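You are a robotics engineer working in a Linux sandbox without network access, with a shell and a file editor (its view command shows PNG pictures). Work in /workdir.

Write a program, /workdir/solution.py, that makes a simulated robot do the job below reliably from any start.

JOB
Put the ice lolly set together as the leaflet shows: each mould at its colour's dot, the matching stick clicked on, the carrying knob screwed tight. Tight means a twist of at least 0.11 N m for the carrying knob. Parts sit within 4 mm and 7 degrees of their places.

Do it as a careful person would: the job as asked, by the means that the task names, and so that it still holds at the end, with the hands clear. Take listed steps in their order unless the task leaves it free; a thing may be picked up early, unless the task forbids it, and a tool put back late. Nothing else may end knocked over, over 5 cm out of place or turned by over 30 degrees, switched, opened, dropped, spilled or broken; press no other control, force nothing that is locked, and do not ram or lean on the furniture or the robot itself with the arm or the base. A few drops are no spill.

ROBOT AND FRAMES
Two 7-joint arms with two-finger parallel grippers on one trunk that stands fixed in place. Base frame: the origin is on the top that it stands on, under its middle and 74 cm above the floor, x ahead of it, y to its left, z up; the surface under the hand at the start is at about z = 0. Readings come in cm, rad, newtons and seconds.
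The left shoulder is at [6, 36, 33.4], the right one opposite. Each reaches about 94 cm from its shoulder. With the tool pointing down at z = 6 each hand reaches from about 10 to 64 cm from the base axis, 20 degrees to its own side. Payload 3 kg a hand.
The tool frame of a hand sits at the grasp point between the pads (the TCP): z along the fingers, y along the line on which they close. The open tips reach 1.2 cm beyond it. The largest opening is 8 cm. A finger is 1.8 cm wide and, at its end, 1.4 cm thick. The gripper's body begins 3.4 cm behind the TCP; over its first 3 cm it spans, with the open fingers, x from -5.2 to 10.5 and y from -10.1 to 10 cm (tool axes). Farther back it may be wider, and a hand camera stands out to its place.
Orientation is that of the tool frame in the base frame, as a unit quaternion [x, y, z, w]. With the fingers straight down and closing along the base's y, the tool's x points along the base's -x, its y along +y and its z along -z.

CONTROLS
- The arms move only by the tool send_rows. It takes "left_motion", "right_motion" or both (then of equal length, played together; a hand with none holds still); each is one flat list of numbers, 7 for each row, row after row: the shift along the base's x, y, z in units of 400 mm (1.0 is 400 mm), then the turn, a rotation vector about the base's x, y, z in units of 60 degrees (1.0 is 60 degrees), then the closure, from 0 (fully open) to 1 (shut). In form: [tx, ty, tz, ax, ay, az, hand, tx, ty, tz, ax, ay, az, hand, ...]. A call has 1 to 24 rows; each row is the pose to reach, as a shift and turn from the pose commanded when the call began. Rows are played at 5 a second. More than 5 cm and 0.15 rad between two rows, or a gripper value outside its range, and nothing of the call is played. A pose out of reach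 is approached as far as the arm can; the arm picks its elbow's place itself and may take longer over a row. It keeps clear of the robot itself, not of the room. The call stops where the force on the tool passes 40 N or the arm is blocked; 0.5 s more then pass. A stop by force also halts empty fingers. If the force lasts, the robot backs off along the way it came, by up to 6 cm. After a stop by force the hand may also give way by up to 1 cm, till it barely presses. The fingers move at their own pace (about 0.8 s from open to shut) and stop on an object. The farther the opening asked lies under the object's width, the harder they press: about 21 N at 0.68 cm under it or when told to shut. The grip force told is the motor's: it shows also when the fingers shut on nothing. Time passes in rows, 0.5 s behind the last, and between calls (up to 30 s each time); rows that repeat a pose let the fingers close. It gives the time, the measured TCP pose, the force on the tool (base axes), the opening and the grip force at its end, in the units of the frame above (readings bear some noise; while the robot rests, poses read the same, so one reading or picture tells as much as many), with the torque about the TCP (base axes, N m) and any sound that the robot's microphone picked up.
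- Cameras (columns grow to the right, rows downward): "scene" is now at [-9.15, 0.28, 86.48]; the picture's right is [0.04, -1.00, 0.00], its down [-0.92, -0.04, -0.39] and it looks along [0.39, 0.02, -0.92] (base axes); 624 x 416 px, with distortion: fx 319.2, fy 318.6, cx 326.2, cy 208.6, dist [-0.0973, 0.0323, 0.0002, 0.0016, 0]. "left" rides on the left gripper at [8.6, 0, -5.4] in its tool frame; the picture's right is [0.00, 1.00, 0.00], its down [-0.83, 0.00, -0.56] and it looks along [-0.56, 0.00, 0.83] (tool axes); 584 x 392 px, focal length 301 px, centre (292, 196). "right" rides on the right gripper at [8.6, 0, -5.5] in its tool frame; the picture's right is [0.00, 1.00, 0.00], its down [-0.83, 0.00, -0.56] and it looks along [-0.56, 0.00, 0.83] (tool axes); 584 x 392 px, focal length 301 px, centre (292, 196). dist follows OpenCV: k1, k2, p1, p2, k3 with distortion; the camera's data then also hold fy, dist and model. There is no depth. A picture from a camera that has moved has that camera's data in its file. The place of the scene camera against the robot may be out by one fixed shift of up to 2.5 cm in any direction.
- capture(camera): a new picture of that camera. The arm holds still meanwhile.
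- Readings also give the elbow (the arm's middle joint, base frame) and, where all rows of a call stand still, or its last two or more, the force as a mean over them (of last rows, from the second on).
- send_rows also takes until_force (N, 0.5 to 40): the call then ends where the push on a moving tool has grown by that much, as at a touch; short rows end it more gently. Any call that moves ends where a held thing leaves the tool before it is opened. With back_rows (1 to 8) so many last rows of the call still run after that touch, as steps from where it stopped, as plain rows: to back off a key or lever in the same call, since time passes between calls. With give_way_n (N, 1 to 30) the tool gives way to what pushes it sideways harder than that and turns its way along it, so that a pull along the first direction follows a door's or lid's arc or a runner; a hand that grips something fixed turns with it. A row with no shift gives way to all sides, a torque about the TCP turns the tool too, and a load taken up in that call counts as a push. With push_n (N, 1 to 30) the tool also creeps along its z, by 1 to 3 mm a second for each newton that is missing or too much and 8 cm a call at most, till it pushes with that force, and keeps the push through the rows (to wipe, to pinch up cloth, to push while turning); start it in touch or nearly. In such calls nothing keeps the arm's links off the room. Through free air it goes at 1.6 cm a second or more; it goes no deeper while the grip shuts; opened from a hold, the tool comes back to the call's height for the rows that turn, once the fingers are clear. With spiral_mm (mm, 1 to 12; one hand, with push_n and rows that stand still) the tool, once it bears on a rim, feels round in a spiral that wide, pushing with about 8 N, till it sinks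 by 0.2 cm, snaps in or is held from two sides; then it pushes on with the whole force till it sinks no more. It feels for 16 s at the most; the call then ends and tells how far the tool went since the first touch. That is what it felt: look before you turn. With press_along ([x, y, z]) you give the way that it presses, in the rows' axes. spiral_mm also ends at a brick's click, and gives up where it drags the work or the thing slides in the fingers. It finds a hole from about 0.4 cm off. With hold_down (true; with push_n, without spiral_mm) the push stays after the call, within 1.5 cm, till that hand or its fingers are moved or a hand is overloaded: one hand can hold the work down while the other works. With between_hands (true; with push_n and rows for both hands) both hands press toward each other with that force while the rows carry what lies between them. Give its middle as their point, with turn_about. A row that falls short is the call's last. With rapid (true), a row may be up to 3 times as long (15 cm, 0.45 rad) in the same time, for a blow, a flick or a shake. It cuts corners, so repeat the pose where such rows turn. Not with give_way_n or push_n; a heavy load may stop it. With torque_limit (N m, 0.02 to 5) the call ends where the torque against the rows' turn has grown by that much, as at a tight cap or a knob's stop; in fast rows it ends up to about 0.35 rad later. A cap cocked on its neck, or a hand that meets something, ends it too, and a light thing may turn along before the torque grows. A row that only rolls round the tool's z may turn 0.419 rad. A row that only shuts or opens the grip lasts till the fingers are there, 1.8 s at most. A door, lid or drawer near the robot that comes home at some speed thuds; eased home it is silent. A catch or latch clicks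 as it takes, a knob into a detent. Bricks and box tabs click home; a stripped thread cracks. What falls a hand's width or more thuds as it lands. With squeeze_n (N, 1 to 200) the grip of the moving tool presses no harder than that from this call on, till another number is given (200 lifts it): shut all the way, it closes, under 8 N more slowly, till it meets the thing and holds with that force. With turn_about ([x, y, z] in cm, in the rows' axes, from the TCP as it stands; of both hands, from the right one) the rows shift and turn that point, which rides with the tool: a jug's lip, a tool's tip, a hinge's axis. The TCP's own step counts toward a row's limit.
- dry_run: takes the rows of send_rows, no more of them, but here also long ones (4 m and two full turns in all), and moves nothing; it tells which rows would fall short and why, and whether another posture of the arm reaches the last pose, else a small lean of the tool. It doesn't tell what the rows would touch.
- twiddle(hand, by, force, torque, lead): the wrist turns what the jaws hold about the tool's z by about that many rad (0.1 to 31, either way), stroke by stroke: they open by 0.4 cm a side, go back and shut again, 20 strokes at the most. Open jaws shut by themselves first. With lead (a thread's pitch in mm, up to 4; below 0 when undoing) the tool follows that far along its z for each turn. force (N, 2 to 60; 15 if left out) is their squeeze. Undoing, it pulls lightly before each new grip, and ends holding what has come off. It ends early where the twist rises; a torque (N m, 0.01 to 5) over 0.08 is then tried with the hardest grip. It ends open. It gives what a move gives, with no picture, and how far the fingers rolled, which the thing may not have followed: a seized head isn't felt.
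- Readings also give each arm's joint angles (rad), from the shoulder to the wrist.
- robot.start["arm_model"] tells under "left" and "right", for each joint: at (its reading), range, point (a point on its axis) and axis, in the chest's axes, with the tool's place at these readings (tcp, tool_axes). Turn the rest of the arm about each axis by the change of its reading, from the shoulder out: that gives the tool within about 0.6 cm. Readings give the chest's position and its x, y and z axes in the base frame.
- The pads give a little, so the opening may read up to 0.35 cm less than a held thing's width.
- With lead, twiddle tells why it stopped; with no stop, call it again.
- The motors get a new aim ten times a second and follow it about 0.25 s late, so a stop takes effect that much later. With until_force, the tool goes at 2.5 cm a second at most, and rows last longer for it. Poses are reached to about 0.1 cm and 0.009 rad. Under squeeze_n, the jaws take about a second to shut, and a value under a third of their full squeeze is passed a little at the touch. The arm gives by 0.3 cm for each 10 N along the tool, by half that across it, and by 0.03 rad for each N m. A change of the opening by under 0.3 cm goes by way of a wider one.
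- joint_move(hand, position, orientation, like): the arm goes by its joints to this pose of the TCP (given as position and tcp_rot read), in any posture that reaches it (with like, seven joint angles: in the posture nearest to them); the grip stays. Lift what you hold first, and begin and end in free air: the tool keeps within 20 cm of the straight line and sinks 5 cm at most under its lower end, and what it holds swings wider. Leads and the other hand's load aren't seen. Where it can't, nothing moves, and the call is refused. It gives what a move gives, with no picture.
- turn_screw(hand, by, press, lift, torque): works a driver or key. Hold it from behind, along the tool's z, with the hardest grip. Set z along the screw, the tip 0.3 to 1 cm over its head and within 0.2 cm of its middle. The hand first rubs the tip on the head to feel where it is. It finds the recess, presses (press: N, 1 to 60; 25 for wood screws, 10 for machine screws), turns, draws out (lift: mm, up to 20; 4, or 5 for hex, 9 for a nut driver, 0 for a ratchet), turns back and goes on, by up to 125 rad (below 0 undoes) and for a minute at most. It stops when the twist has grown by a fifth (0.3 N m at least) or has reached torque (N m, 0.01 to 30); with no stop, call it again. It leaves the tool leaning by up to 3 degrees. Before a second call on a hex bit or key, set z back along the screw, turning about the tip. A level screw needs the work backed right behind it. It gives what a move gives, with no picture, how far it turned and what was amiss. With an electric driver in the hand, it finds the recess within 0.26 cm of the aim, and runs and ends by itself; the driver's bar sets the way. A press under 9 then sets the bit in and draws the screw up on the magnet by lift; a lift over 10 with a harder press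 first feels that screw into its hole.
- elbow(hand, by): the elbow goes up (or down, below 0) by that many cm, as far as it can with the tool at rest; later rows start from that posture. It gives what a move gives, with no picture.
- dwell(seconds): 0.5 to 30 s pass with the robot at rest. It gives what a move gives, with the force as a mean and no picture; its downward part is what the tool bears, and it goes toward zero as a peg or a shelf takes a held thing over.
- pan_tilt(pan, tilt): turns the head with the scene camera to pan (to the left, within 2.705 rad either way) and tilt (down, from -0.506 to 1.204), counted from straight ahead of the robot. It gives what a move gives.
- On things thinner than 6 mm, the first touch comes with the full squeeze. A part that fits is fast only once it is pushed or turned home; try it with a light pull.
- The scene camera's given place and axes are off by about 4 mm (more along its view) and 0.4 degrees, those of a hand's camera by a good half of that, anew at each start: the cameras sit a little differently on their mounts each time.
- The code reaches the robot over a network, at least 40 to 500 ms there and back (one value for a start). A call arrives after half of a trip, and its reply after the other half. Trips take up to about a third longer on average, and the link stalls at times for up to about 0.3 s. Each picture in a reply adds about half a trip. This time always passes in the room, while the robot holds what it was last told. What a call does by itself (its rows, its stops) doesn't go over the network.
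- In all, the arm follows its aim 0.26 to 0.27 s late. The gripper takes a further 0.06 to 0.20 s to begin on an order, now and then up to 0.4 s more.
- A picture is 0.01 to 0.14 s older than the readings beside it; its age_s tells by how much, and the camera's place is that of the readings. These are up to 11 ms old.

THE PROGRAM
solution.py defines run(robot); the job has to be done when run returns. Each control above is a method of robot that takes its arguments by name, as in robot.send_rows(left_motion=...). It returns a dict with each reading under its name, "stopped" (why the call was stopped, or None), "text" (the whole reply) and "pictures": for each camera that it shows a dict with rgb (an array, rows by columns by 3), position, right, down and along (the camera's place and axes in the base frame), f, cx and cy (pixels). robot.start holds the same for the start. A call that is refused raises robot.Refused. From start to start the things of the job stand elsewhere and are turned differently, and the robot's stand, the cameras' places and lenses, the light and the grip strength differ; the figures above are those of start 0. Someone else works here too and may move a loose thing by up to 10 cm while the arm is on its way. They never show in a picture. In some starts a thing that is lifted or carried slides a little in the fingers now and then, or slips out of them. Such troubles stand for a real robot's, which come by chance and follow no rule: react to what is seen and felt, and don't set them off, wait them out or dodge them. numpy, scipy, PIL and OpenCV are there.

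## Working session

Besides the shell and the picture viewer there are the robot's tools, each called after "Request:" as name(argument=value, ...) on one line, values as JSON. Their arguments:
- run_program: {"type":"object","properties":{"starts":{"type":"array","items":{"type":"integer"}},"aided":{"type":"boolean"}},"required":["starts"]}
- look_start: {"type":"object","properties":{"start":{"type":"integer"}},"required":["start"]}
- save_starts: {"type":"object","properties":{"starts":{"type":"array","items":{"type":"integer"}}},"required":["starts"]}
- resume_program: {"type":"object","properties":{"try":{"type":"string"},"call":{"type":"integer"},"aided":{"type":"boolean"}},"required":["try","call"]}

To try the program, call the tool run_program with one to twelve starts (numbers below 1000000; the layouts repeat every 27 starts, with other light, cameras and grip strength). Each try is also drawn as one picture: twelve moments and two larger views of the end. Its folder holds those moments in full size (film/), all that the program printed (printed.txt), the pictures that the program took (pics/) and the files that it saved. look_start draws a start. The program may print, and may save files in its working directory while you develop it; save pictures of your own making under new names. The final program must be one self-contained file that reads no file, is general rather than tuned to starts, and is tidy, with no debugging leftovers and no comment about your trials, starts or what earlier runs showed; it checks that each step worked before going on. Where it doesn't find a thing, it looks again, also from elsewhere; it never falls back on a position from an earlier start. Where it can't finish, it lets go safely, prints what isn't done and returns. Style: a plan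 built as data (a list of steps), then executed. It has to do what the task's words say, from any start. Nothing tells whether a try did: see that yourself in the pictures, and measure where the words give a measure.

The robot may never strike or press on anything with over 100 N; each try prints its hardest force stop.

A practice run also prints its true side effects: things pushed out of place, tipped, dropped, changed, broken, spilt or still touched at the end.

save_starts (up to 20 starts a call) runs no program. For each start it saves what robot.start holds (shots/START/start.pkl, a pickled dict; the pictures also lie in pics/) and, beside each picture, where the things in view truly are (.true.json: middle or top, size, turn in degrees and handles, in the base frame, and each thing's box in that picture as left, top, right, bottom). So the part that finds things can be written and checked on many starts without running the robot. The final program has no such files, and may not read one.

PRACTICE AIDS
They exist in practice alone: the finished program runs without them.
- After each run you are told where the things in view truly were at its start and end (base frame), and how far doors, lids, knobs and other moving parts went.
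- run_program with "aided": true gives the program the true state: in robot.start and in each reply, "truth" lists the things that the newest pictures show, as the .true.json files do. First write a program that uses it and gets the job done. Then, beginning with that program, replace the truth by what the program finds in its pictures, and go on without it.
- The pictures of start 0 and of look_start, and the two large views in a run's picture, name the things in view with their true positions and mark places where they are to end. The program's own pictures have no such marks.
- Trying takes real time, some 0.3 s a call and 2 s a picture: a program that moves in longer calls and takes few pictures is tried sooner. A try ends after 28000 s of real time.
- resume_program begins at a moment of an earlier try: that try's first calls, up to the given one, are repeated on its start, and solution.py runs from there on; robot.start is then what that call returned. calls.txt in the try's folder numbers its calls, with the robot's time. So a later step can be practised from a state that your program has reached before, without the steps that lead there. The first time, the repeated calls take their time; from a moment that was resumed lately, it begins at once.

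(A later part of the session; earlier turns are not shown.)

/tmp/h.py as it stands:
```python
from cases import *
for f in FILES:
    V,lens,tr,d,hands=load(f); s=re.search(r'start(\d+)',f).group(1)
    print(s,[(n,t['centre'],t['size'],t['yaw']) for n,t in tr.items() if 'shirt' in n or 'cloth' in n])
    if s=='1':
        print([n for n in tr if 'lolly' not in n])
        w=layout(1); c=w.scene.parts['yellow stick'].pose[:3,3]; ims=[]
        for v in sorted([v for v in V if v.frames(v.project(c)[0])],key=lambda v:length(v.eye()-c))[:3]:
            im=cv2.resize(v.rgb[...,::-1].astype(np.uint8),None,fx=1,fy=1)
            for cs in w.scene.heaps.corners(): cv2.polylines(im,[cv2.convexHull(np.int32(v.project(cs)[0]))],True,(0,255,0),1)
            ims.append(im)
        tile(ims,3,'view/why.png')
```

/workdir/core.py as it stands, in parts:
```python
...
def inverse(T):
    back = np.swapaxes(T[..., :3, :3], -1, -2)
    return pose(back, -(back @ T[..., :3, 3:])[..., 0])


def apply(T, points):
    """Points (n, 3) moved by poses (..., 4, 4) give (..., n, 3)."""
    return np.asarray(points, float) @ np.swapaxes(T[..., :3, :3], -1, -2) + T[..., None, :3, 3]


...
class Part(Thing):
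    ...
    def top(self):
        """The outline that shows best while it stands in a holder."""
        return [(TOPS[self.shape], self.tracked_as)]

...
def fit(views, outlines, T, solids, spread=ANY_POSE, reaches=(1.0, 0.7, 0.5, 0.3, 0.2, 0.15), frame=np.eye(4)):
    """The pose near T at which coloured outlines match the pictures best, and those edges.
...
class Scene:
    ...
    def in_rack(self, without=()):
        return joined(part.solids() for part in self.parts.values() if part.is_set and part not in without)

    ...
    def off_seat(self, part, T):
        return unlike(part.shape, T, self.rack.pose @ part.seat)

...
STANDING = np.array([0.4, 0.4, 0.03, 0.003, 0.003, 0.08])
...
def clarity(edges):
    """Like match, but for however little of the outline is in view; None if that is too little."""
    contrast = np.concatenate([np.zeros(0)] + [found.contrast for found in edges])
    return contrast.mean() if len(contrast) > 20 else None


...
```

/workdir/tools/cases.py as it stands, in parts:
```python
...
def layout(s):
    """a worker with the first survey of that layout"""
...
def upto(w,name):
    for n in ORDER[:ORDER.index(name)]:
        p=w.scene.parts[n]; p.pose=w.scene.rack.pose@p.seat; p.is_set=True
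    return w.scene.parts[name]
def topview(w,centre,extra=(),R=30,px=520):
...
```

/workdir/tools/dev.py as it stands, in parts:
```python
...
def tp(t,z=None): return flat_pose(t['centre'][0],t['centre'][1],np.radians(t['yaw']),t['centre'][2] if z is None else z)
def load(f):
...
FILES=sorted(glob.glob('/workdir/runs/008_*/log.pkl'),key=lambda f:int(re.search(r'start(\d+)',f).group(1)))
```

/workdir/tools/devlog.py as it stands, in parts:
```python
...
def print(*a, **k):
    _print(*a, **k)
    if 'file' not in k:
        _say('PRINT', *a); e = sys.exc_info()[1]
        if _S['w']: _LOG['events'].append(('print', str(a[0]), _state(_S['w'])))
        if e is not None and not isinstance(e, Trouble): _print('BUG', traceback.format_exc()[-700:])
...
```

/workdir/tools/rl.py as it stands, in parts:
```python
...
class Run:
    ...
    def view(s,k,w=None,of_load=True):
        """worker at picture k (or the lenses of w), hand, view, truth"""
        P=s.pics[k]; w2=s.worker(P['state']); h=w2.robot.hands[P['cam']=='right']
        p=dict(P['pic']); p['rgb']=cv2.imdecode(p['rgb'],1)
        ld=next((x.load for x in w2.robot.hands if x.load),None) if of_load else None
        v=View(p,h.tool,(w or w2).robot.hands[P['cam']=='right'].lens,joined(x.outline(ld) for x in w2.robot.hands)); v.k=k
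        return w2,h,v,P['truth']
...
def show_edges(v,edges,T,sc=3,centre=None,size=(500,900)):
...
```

View /workdir/view/why.png

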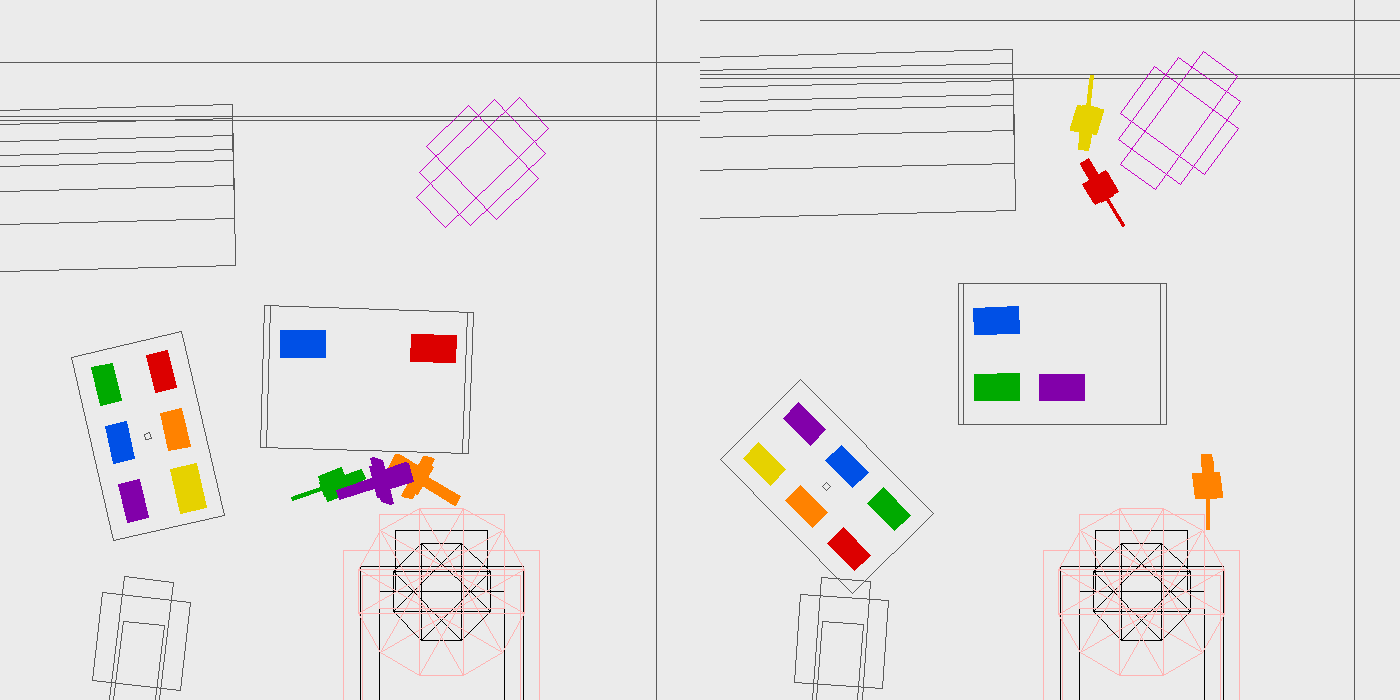

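```bash
cd /workdir; sed -i "s/print(s,\[(n,t\['centre'\],t\['size'\],t\['yaw'\]) for n,t in/print(s,[{k:v for k,v in t.items() if k not in ('box','name')} for n,t in/" /tmp/h.py; ./py /tmp/h.py | cut -c1-260
```

```text
0 [{'centre': [61.1, 46.7, 3.2], 'corners': [[51.9, 49.3, 0.2], [60.8, 38.0, 0.3], [70.1, 41.5, 2.1], [60.9, 58.0, 0.4]], 'top_z': 11.2}, {'centre': [61.8, -35.3, 3.6], 'corners': [[52.7, -30.3, 2.0], [60.6, -46.4, 1.2], [70.3, -40.0, 1.1], [61.9, -25.9, 1.3]]
1 [{'centre': [61.1, 41.7, 3.2], 'corners': [[52.0, 44.3, 0.2], [60.8, 33.0, 0.3], [70.1, 36.5, 2.1], [60.9, 53.0, 0.4]], 'top_z': 11.2}, {'centre': [61.8, -40.3, 3.6], 'corners': [[52.7, -35.3, 2.0], [60.6, -51.4, 1.2], [70.3, -45.0, 1.1], [61.9, -30.9, 1.3]]
['carrying knob', 'second window sash', 'green t-shirt', 'mould block', 'drying stand', 'orange t-shirt']
2 [{'centre': [56.1, 46.7, 3.2], 'corners': [[46.9, 49.3, 0.2], [55.8, 38.0, 0.3], [65.1, 41.5, 2.1], [55.9, 58.0, 0.4]], 'top_z': 11.2}, {'centre': [56.8, -35.3, 3.6], 'corners': [[47.7, -30.3, 2.0], [55.6, -46.4, 1.2], [65.3, -40.0, 1.1], [56.9, -25.9, 1.3]]
6 [{'centre': [61.2, 31.7, 3.2], 'corners': [[52.0, 34.3, 0.2], [60.8, 22.9, 0.3], [70.1, 26.4, 2.1], [60.9, 43.0, 0.4]], 'top_z': 11.2}, {'centre': [61.8, -50.3, 3.6], 'corners': [[52.7, -45.4, 2.0], [60.6, -61.4, 1.2], [70.3, -55.1, 1.1], [61.9, -40.9, 1.3]]
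9 [{'centre': [61.2, 41.7, 3.2], 'corners': [[52.0, 44.3, 0.2], [60.8, 32.9, 0.3], [70.1, 36.4, 2.1], [60.9, 53.0, 0.4]], 'top_z': 11.2}, {'centre': [61.8, -40.3, 3.6], 'corners': [[52.7, -35.4, 2.0], [60.6, -51.4, 1.2], [70.3, -45.1, 1.1], [61.9, -30.9, 1.3]]
11 [{'centre': [61.2, 41.7, 3.2], 'corners': [[52.0, 44.3, 0.2], [60.8, 32.9, 0.3], [70.1, 36.4, 2.1], [60.9, 53.0, 0.4]], 'top_z': 11.2}, {'centre': [61.8, -40.3, 3.6], 'corners': [[52.7, -35.4, 2.0], [60.6, -51.4, 1.2], [70.3, -45.1, 1.1], [61.9, -30.9, 1.3]
14 [{'centre': [61.1, 31.7, 3.2], 'corners': [[52.0, 34.3, 0.2], [60.8, 23.0, 0.3], [70.1, 26.5, 2.1], [60.9, 43.0, 0.4]], 'top_z': 11.2}, {'centre': [61.8, -50.3, 3.6], 'corners': [[52.7, -45.3, 2.0], [60.6, -61.4, 1.2], [70.3, -55.0, 1.1], [61.9, -40.9, 1.3]
15 [{'centre': [61.2, 41.7, 3.2], 'corners': [[52.0, 44.3, 0.2], [60.8, 32.9, 0.3], [70.1, 36.4, 2.1], [60.9, 53.0, 0.4]], 'top_z': 11.2}, {'centre': [61.8, -40.3, 3.6], 'corners': [[52.7, -35.4, 2.0], [60.6, -51.4, 1.2], [70.3, -45.1, 1.1], [61.9, -30.9, 1.3]
17 [{'centre': [56.1, 36.7, 3.2], 'corners': [[47.0, 39.3, 0.2], [55.8, 28.0, 0.3], [65.1, 31.5, 2.1], [55.9, 48.0, 0.4]], 'top_z': 11.2}, {'centre': [56.8, -45.3, 3.6], 'corners': [[47.7, -40.3, 2.0], [55.6, -56.4, 1.2], [65.3, -50.0, 1.1], [56.9, -35.9, 1.3]
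19 [{'centre': [56.2, 41.7, 3.2], 'corners': [[47.0, 44.3, 0.2], [55.8, 32.9, 0.3], [65.1, 36.4, 2.1], [55.9, 53.0, 0.4]], 'top_z': 11.2}, {'centre': [56.8, -40.3, 3.6], 'corners': [[47.7, -35.4, 2.0], [55.6, -51.4, 1.2], [65.3, -45.1, 1.1], [56.9, -30.9, 1.3]
23 [{'centre': [61.1, 36.7, 3.2], 'corners': [[52.0, 39.3, 0.2], [60.8, 28.0, 0.3], [70.1, 31.5, 2.1], [60.9, 48.0, 0.4]], 'top_z': 11.2}, {'centre': [61.8, -45.3, 3.6], 'corners': [[52.7, -40.3, 2.0], [60.6, -56.4, 1.2], [70.3, -50.0, 1.1], [61.9, -35.9, 1.3]
24 [{'centre': [61.1, 41.7, 3.2], 'corners': [[52.0, 44.3, 0.2], [60.8, 33.0, 0.3], [70.1, 36.5, 2.1], [60.9, 53.0, 0.4]], 'top_z': 11.2}, {'centre': [61.7, -40.3, 3.5], 'corners': [[52.3, -36.4, 1.8], [60.6, -51.4, 1.2], [70.3, -45.1, 1.2], [62.1, -30.8, 1.3]
```

View /workdir/view/why.png

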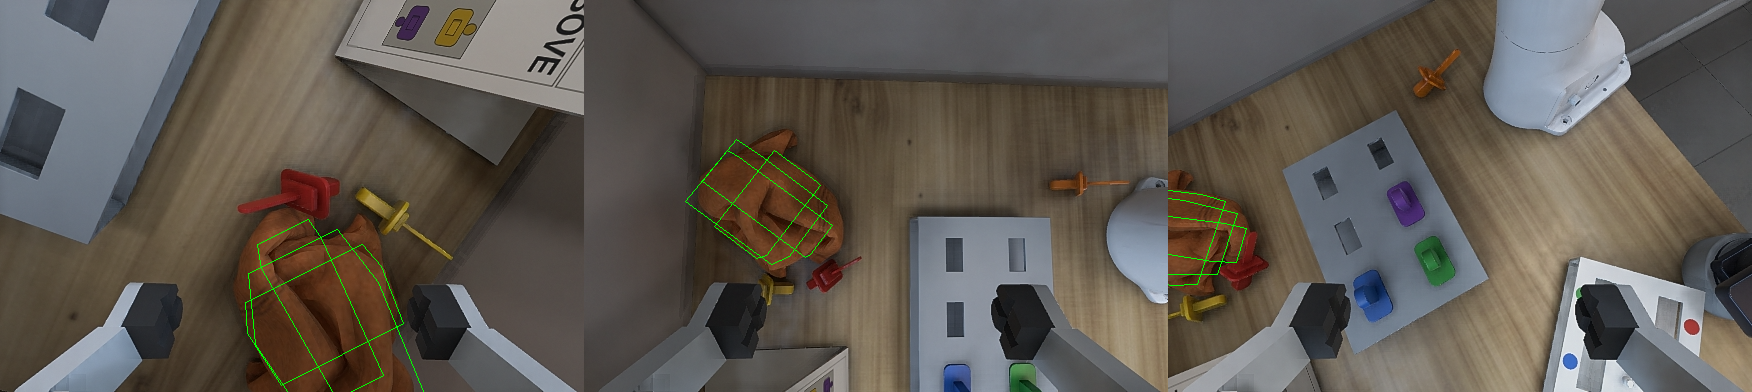

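```bash
cd /workdir
cat tools/ev.sh; export W=170; tools/ev.sh 022_start7 212 222; echo; tools/ev.sh 022_start7 262 269; echo; tools/ev.sh 022_start12 222 229
```

```text
#!/bin/bash
# ev.sh RUN [from to]: events only, or all lines of calls from..to
f=/workdir/runs/$1/dev.txt
if [ -z "$2" ]; then grep -v '^\[[0-9]* [0-9]*s\]    \|\]   pic' $f | cut -c1-${W:-190}
else awk -v a=$2 -v b=$3 '{n=substr($1,2)+0; if(n>=a&&n<=b) print}' $f | sed "s/{'until_force': /uf/; s/send_rows/rows/; s/joint_move/jm/; s/stopped in row/row/; s/ hand)//" | cut -c1-${W:-190}; fi
[212 430s]    jm left [43.24 36.08 64.35] o 2.86 F [1.0, 0.1, 0.2] Tz -0.03     
[213 433s]    jm right [29.38  9.43 18.26] o 1.14 F [0.5, 0.4, -0.2] Tz 0.0     
[214 433s]   pic 47 right
[214 433s] inspect orange stick 0.86 held [0.28 0.02 2.68] z[-0.02 -0.   -1.  ] ERR [ 0.22 -0.01 -0.12] tilt 0/1 yaw -0 (0.1s)
[214 433s] find_seat [29.05  9.41  7.6 ] ERR [ 0.05  0.01 -0.  ] tilt 0/0 yaw -1 (0.2s)
[215 434s]    rows right [29.27  9.35 18.29] o 1.15 F [0.0, -0.1, -0.5] Tz 0.01     
[216 439s]    rows right [29.36  9.34 11.36] o 1.14 F [-0.7, 1.1, -0.1] Tz 0.04 uf10}    
[217 441s]    rows right [29.33  9.37 10.29] o 1.14 F [0.8, -1.0, 2.3] Tz 0.0 uf8}    
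[218 443s]    rows right [29.42  9.45 10.17] o 1.14 F [1.6, -2.4, 12.5] Tz -0.02 uf14}  HEARD snap  
[219 444s]    rows right [29.41  9.46 10.19] o 2.57 F [-0.7, 0.0, 0.5] Tz -0.02     
[220 446s]    rows right [29.19  9.35 14.34] o 2.55 F [-0.3, 0.3, 0.0] Tz 0.0     
[221 446s]   pic 48 right
[221 446s] sits_right orange stick False off [-0.07 -0.06  0.  ] ERR [ 0.15 -0.09 -0.  ] tilt 0/1 yaw -1 (0.1s)
[221 446s] PRINT Trying to click the orange stick on: the orange stick is not where it was.
[222 449s]    jm right [ 43.25 -36.04  64.37] o 2.55 F [0.7, 0.1, -0.1] Tz -0.02     

[262 541s]    rows left [43.27 36.03 64.36] o 3.75 F [1.1, 0.6, 0.0] Tz 0.0     
[263 542s]    jm right [ 53.2  -23.15  19.69] o 0.0 F [0.4, -0.2, -0.3] Tz 0.03     
[264 546s]    jm right [ 43.2  -36.03  64.35] o 0.0 F [0.0, 0.2, 0.3] Tz -0.03     
[265 549s]    jm left [35.49 15.38 47.52] o 3.75 F [-0.4, -0.3, -0.4] Tz 0.01     
[266 552s]    jm left [ 47.24 -20.42  30.46] o 3.75 F [-0.2, -0.9, -0.2] Tz 0.02     
[267 554s]    jm left [ 53.1  -20.15   8.1 ] o 3.75 F [0.3, 0.2, -0.1] Tz 0.01     
[268 554s]   pic 64 left
[268 554s] refit red stick 0.97 moved [ 0.02 -0.09 -0.16  0.02 -0.07  0.01] ERR [ 0.11 -0.2  -0.18] tilt 104/106 yaw 1 (0.1s)
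[268 554s] confirm red stick ERR [ 0.1  -0.12 -0.03] tilt 106/106 yaw -0 (0.3s)
[268 554s] PRINT Trying to click the red stick on: there is less room than it seemed.
[268 554s] pick red stick right z1.1 w0.4 p90 s0.9 k15 q[ 0.12  0.33  0.15  2.37  0.14  0.45 -0.92] out[0. 0. 0.]  (2.0s)
[269 558s]    rows right [ 43.23 -36.    64.32] o 2.42 F [1.0, 0.0, 0.0] Tz -0.04     

[222 471s]    rows left [27.64 -0.21 18.91] o 1.14 F [-0.1, -0.4, -0.5] Tz 0.0     
[223 475s]    rows left [27.78 -0.26 12.13] o 1.14 F [0.9, -0.9, 4.4] Tz 0.0 uf10}    
[224 478s]    rows left [27.71 -0.25 11.  ] o 1.14 F [0.4, -0.4, 5.1] Tz -0.01 uf8}    
[225 479s]    rows left [27.71 -0.33 10.75] o 1.14 F [0.4, 2.5, 13.2] Tz 0.01 uf14}  HEARD snap  
[226 482s]    rows left [27.72 -0.35 10.78] o 2.68 F [0.1, -0.4, -0.5] Tz 0.0     
[227 483s]    rows left [27.5  -0.13 15.22] o 2.68 F [0.7, 0.5, 0.2] Tz 0.01     
[228 483s]   pic 49 left
[228 483s] sits_right orange stick False off [ 0.04 -0.09  0.  ] ERR [0.05 0.1  0.  ] tilt 0/0 yaw 0 (0.1s)
[228 483s] PRINT Trying to click the orange stick on: the orange stick is not where it was.
[229 487s]    jm left [43.32 35.93 64.38] o 2.68 F [-0.7, 0.3, -0.2] Tz -0.02     
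```

```bash
cd /workdir; export W=170; tools/ev.sh 022_start16 236 246; echo; tools/ev.sh 022_start20 314 321; echo; tools/ev.sh 022_start20 380 387; grep -n "PRINT" runs/022_start8/dev.txt | cut -c1-150
```

```text
[236 507s]    jm right [ 45.3  -50.62  22.55] o 0.86 F [0.7, -0.6, -0.9] Tz -0.02     
[237 509s]    jm right [ 41.64 -19.74  51.81] o 0.86 F [0.0, 0.6, 0.7] Tz 0.02     
[238 512s]    jm right [32.46  0.35 17.34] o 0.86 F [0.5, -0.3, -1.7] Tz -0.02     
[239 514s]    jm right [47.82  6.3  26.44] o 0.86 F [0.1, 1.1, -0.6] Tz -0.03     
[240 515s]    jm right [50.65 -9.36 20.62] o 0.86 F [0.0, 0.4, -0.8] Tz 0.02     
[241 516s]    jm right [50.31 -8.28 20.94] o 0.86 F [-0.1, 0.1, 0.0] Tz -0.03     
[242 519s]    jm right [33.34 11.23 28.93] o 0.86 F [-1.1, 0.0, 0.0] Tz 0.0     
[243 523s]    jm left [37.79 17.77 30.55] o 2.65 F [0.3, 0.0, -0.5] Tz 0.0     
[244 523s]   pic 47 right
[245 523s]   pic 48 left
[245 523s] inspect orange stick 0.83 held [-0.37  0.69  2.75] z[ 0.   -1.   -0.05] ERR [-0.05 -0.14  0.23] tilt 55/54 yaw 2 (0.4s)
[245 523s] PRINT Trying to click the orange stick on: it has slid in the fingers.
[246 529s]    jm left [43.25 36.05 64.42] o 2.65 F [0.7, 0.1, 0.0] Tz -0.01     

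[314 586s]    jm right [49.85  2.6  70.43] o 3.43 F [-1.0, -0.5, 1.1] Tz -0.02     
[315 588s]    jm right [39.97 16.12  7.58] o 3.43 F [0.1, -0.3, 0.4] Tz 0.01     
[316 588s]   pic 75 right
[316 588s] refit blue stick 0.99 moved [-0.01 -0.09 -0.21 -0.03 -0.08 -0.02] ERR [-0.01 -0.12 -0.18] tilt 106/106 yaw -0 (0.1s)
[316 588s] confirm blue stick ERR [ 0.01 -0.04 -0.03] tilt 107/106 yaw -0 (0.3s)
[317 590s]    rows right [39.74 16.18  7.35] o 3.43 F [0.5, -0.8, -0.2] Tz 0.01     
[318 592s]    rows right [41.48 15.05  5.01] o 3.39 F [-0.3, -0.8, 0.7] Tz 0.01 uf3.0} row 6 (right: FORCE   
[319 592s]    rows right [41.47 15.05  5.01] o 3.39 F [-0.1, -1.5, 1.3] Tz -0.01     
[320 594s]    rows right [38.78 16.78  8.89] o 3.43 F [-0.2, 0.3, 0.1] Tz 0.0     
[320 594s] PRINT Trying to click the blue stick on: the fingers did not get all the way in.
[321 596s]    jm right [39.52 14.37 14.42] o 3.43 F [0.2, -0.8, 0.0] Tz -0.01     

[380 690s]   pic 88 left
[380 690s] sits_right green stick True off [ 0.06 -0.03  0.  ] ERR [-0.05  0.05 -0.  ] tilt 0/0 yaw -0 (0.1s)
[380 690s] pick knob right z4.9 w3.1 p15 s0.5 k0 q[ 0.97  0.39  0.43  2.17  0.05  0.42 -0.81] out[-0.   -0.    0.25]  (13.1s)
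[381 705s]    rows right [ 43.29 -36.    64.39] o 4.56 F [-0.5, -0.8, 0.1] Tz 0.01     
[382 707s]    jm left [44.7  11.09 39.37] o 2.65 F [0.1, 0.7, 0.1] Tz 0.03     
[383 709s]    jm left [43.24 36.08 64.39] o 2.65 F [0.6, -0.5, -0.1] Tz -0.02     
[384 712s]    jm right [49.    0.75 41.32] o 4.56 F [0.3, 0.1, -0.8] Tz 0.02     
[385 713s]    jm right [15.04 23.59 15.1 ] o 4.56 F [-0.6, 0.3, -0.3] Tz 0.0     
[386 713s]   pic 89 right
[386 713s] refit knob 0.44 moved [-0.01 -0.09 -0.2  -0.    0.    0.02] ERR [ 0.07 -0.07 -0.08] tilt 0/0 yaw -14 (0.1s)
[386 713s] PRINT Trying to start the carrying knob on its stud: the knob is not where it was.
[387 716s]    jm right [48.94  0.81 41.23] o 4.56 F [-0.4, -0.2, 1.2] Tz 0.03     
264:[205 384s] PRINT Trying to click the orange stick on: it did not come away.
305:[241 464s] PRINT Trying to click the orange stick on: there is no grip that an arm can reach.
316:[249 482s] PRINT Trying to click the orange stick on: there is no grip that an arm can reach.
346:[273 531s] PRINT Trying to click the orange stick on: it did not come away.
448:[353 716s] PRINT Trying to click the orange stick on: there is no grip that an arm can reach.
455:[357 724s] PRINT Trying to click the orange stick on: there is no grip that an arm can reach.
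462:[361 732s] PRINT Trying to click the orange stick on: there is no grip that an arm can reach.
494:[389 786s] PRINT Trying to click the orange stick on: no way for the right arm.
669:[531 1038s] PRINT Trying to start the carrying knob on its stud: it did not go into its seat.
780:[623 1209s] PRINT Trying to click the orange stick on: there is no grip that an arm can reach.
831:[668 1294s] PRINT Trying to click the orange stick on: no way for the right arm.
833:[668 1294s] PRINT Trying to click the orange stick on: there is no grip that an arm can reach.
845:[677 1315s] PRINT Trying to click the orange stick on: there is no grip that an arm can reach.
854:[683 1326s] PRINT Trying to click the orange stick on: there is no grip that an arm can reach.
863:[689 1336s] PRINT Trying to click the orange stick on: there is no grip that an arm can reach.
872:[695 1346s] PRINT Trying to click the orange stick on: there is no grip that an arm can reach.
881:[701 1358s] PRINT Trying to click the orange stick on: there is no grip that an arm can reach.
912:[717 1389s] PRINT Trying to click the orange stick on: there is no grip that an arm can reach.
927:[726 1433s] PRINT Trying to click the orange stick on: there is no grip that an arm can reach.
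936:[732 1445s] PRINT Trying to click the orange stick on: there is no grip that an arm can reach.
945:[738 1456s] PRINT Trying to click the orange stick on: there is no grip that an arm can reach.
954:[744 1468s] PRINT Trying to click the orange stick on: there is no grip that an arm can reach.
980:[765 1505s] PRINT Trying to click the orange stick on: it did not come away.
1093:[860 1680s] PRINT Trying to click the orange stick on: the orange mould is not where it was.
1135:[898 1742s] PRINT Trying to click the orange stick on: the orange mould is not where it was.
1199:[947 1838s] PRINT Not done: click the orange stick on.
```

```bash
cd /workdir; cat > /tmp/s.py <<'E'
from rl import *
ims=[]
for run,k,n in (('022_start7',48,'orange stick'),('022_start12',49,'orange stick'),('022_start20',89,'knob')):
    R=Run(run); w,h,v,tr=R.view(k); p=w.scene.parts[n]
    T,edges=fit([v],p.top(),p.pose,w.scene.in_rack([p]),STANDING); print(clarity(edges),w.scene.off_seat(p,T),sum(len(e.points) for e in edges))
    ims.append(show_edges(v,edges,T,3,size=(450,500)))
R=Run('022_start20'); w,h,v,tr=R.view(1); ims.append(cv2.resize(v.rgb[...,::-1].astype(np.uint8),(745,500)))
cv2.imwrite('view/why.png',np.hstack(ims))
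for f in FILES:
    V,lens,tr,d,hands=load(f); b=tr['mould block']; B=tp(b,0)
    print(re.search(r'start(\d+)',f).group(1),b['centre'],b['yaw'],sorted(tuple(apply(inverse(B),[t['centre']])[0,:2].round(1).tolist()) for n,t in tr.items() if 'lolly mould' in n or 'knob' in n))
E
./py /tmp/s.py
```

```text
0.27601635838085314 0.10040784903879392 59
0.31992472499480534 0.05516167226586598 58
0.43916793048452607 22.938758010222596 120
0 [33.8, 33.6, 1.1] -86.0 [(-19.0, 3.0), (-7.8, 7.5), (-3.7, -13.0), (-0.0, 0.0), (0.0, 7.4), (7.7, 7.5), (7.8, -0.0)]
1 [34.8, 29.6, 1.1] -89.0 [(-7.9, 7.4), (-7.8, -0.1), (-0.1, 7.5), (0.0, 0.0), (4.0, -14.4), (7.7, 7.6), (7.8, 0.1)]
2 [29.5, 33.5, 1.1] -90.0 [(-7.8, 0.0), (-7.8, 7.5), (0.0, 0.0), (0.0, 7.5), (1.8, -8.1), (7.8, -0.0), (15.0, 7.7)]
6 [34.5, 18.5, 1.1] -90.0 [(-20.0, 13.2), (-13.8, -0.6), (-4.9, -15.5), (0.0, 0.0), (0.0, 7.5), (7.8, 0.0), (7.8, 7.5)]
9 [31.5, 30.2, 1.1] -99.0 [(-7.9, -0.0), (-7.9, 7.5), (-4.9, -12.9), (-0.1, 7.6), (0.0, 0.0), (7.8, 0.1), (22.3, 10.0)]
11 [34.7, 27.2, 1.1] -86.0 [(-7.8, -0.1), (-7.8, 7.5), (-0.1, -16.4), (-0.0, 0.0), (0.0, 7.4), (7.8, -0.0), (7.8, 7.5)]
14 [34.5, 18.5, 1.1] -90.0 [(-17.3, 4.9), (-14.5, -3.6), (-7.8, -15.4), (0.0, 0.0), (0.0, 7.5), (7.8, 0.0), (7.8, 7.5)]
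15 [32.8, 30.0, 1.1] -100.0 [(-7.8, 0.1), (-7.7, 7.6), (-0.1, -7.4), (0.0, 0.0), (-0.0, 7.5), (7.7, -0.1), (20.8, 14.0)]
17 [29.5, 23.5, 1.1] -90.0 [(-14.5, 10.9), (-7.8, 0.0), (0.0, 0.0), (0.0, 7.5), (4.6, -14.6), (7.8, 0.0), (7.8, 7.5)]
19 [23.9, 28.9, 1.1] -92.0 [(-7.8, 0.0), (-7.8, 7.5), (-0.0, -7.5), (-0.0, -0.0), (0.0, 7.5), (7.8, -0.0), (15.9, 15.1)]
23 [34.5, 23.5, 1.1] -90.0 [(-17.7, -2.2), (-7.8, 0.0), (0.0, 0.0), (0.0, 7.5), (3.9, -14.5), (7.8, 0.0), (7.8, 7.5)]
24 [34.0, 28.7, 1.1] -89.0 [(-19.4, -2.1), (-7.8, -0.1), (-0.1, 7.5), (0.0, 0.0), (0.5, -12.3), (7.7, 7.6), (7.8, 0.1)]
```

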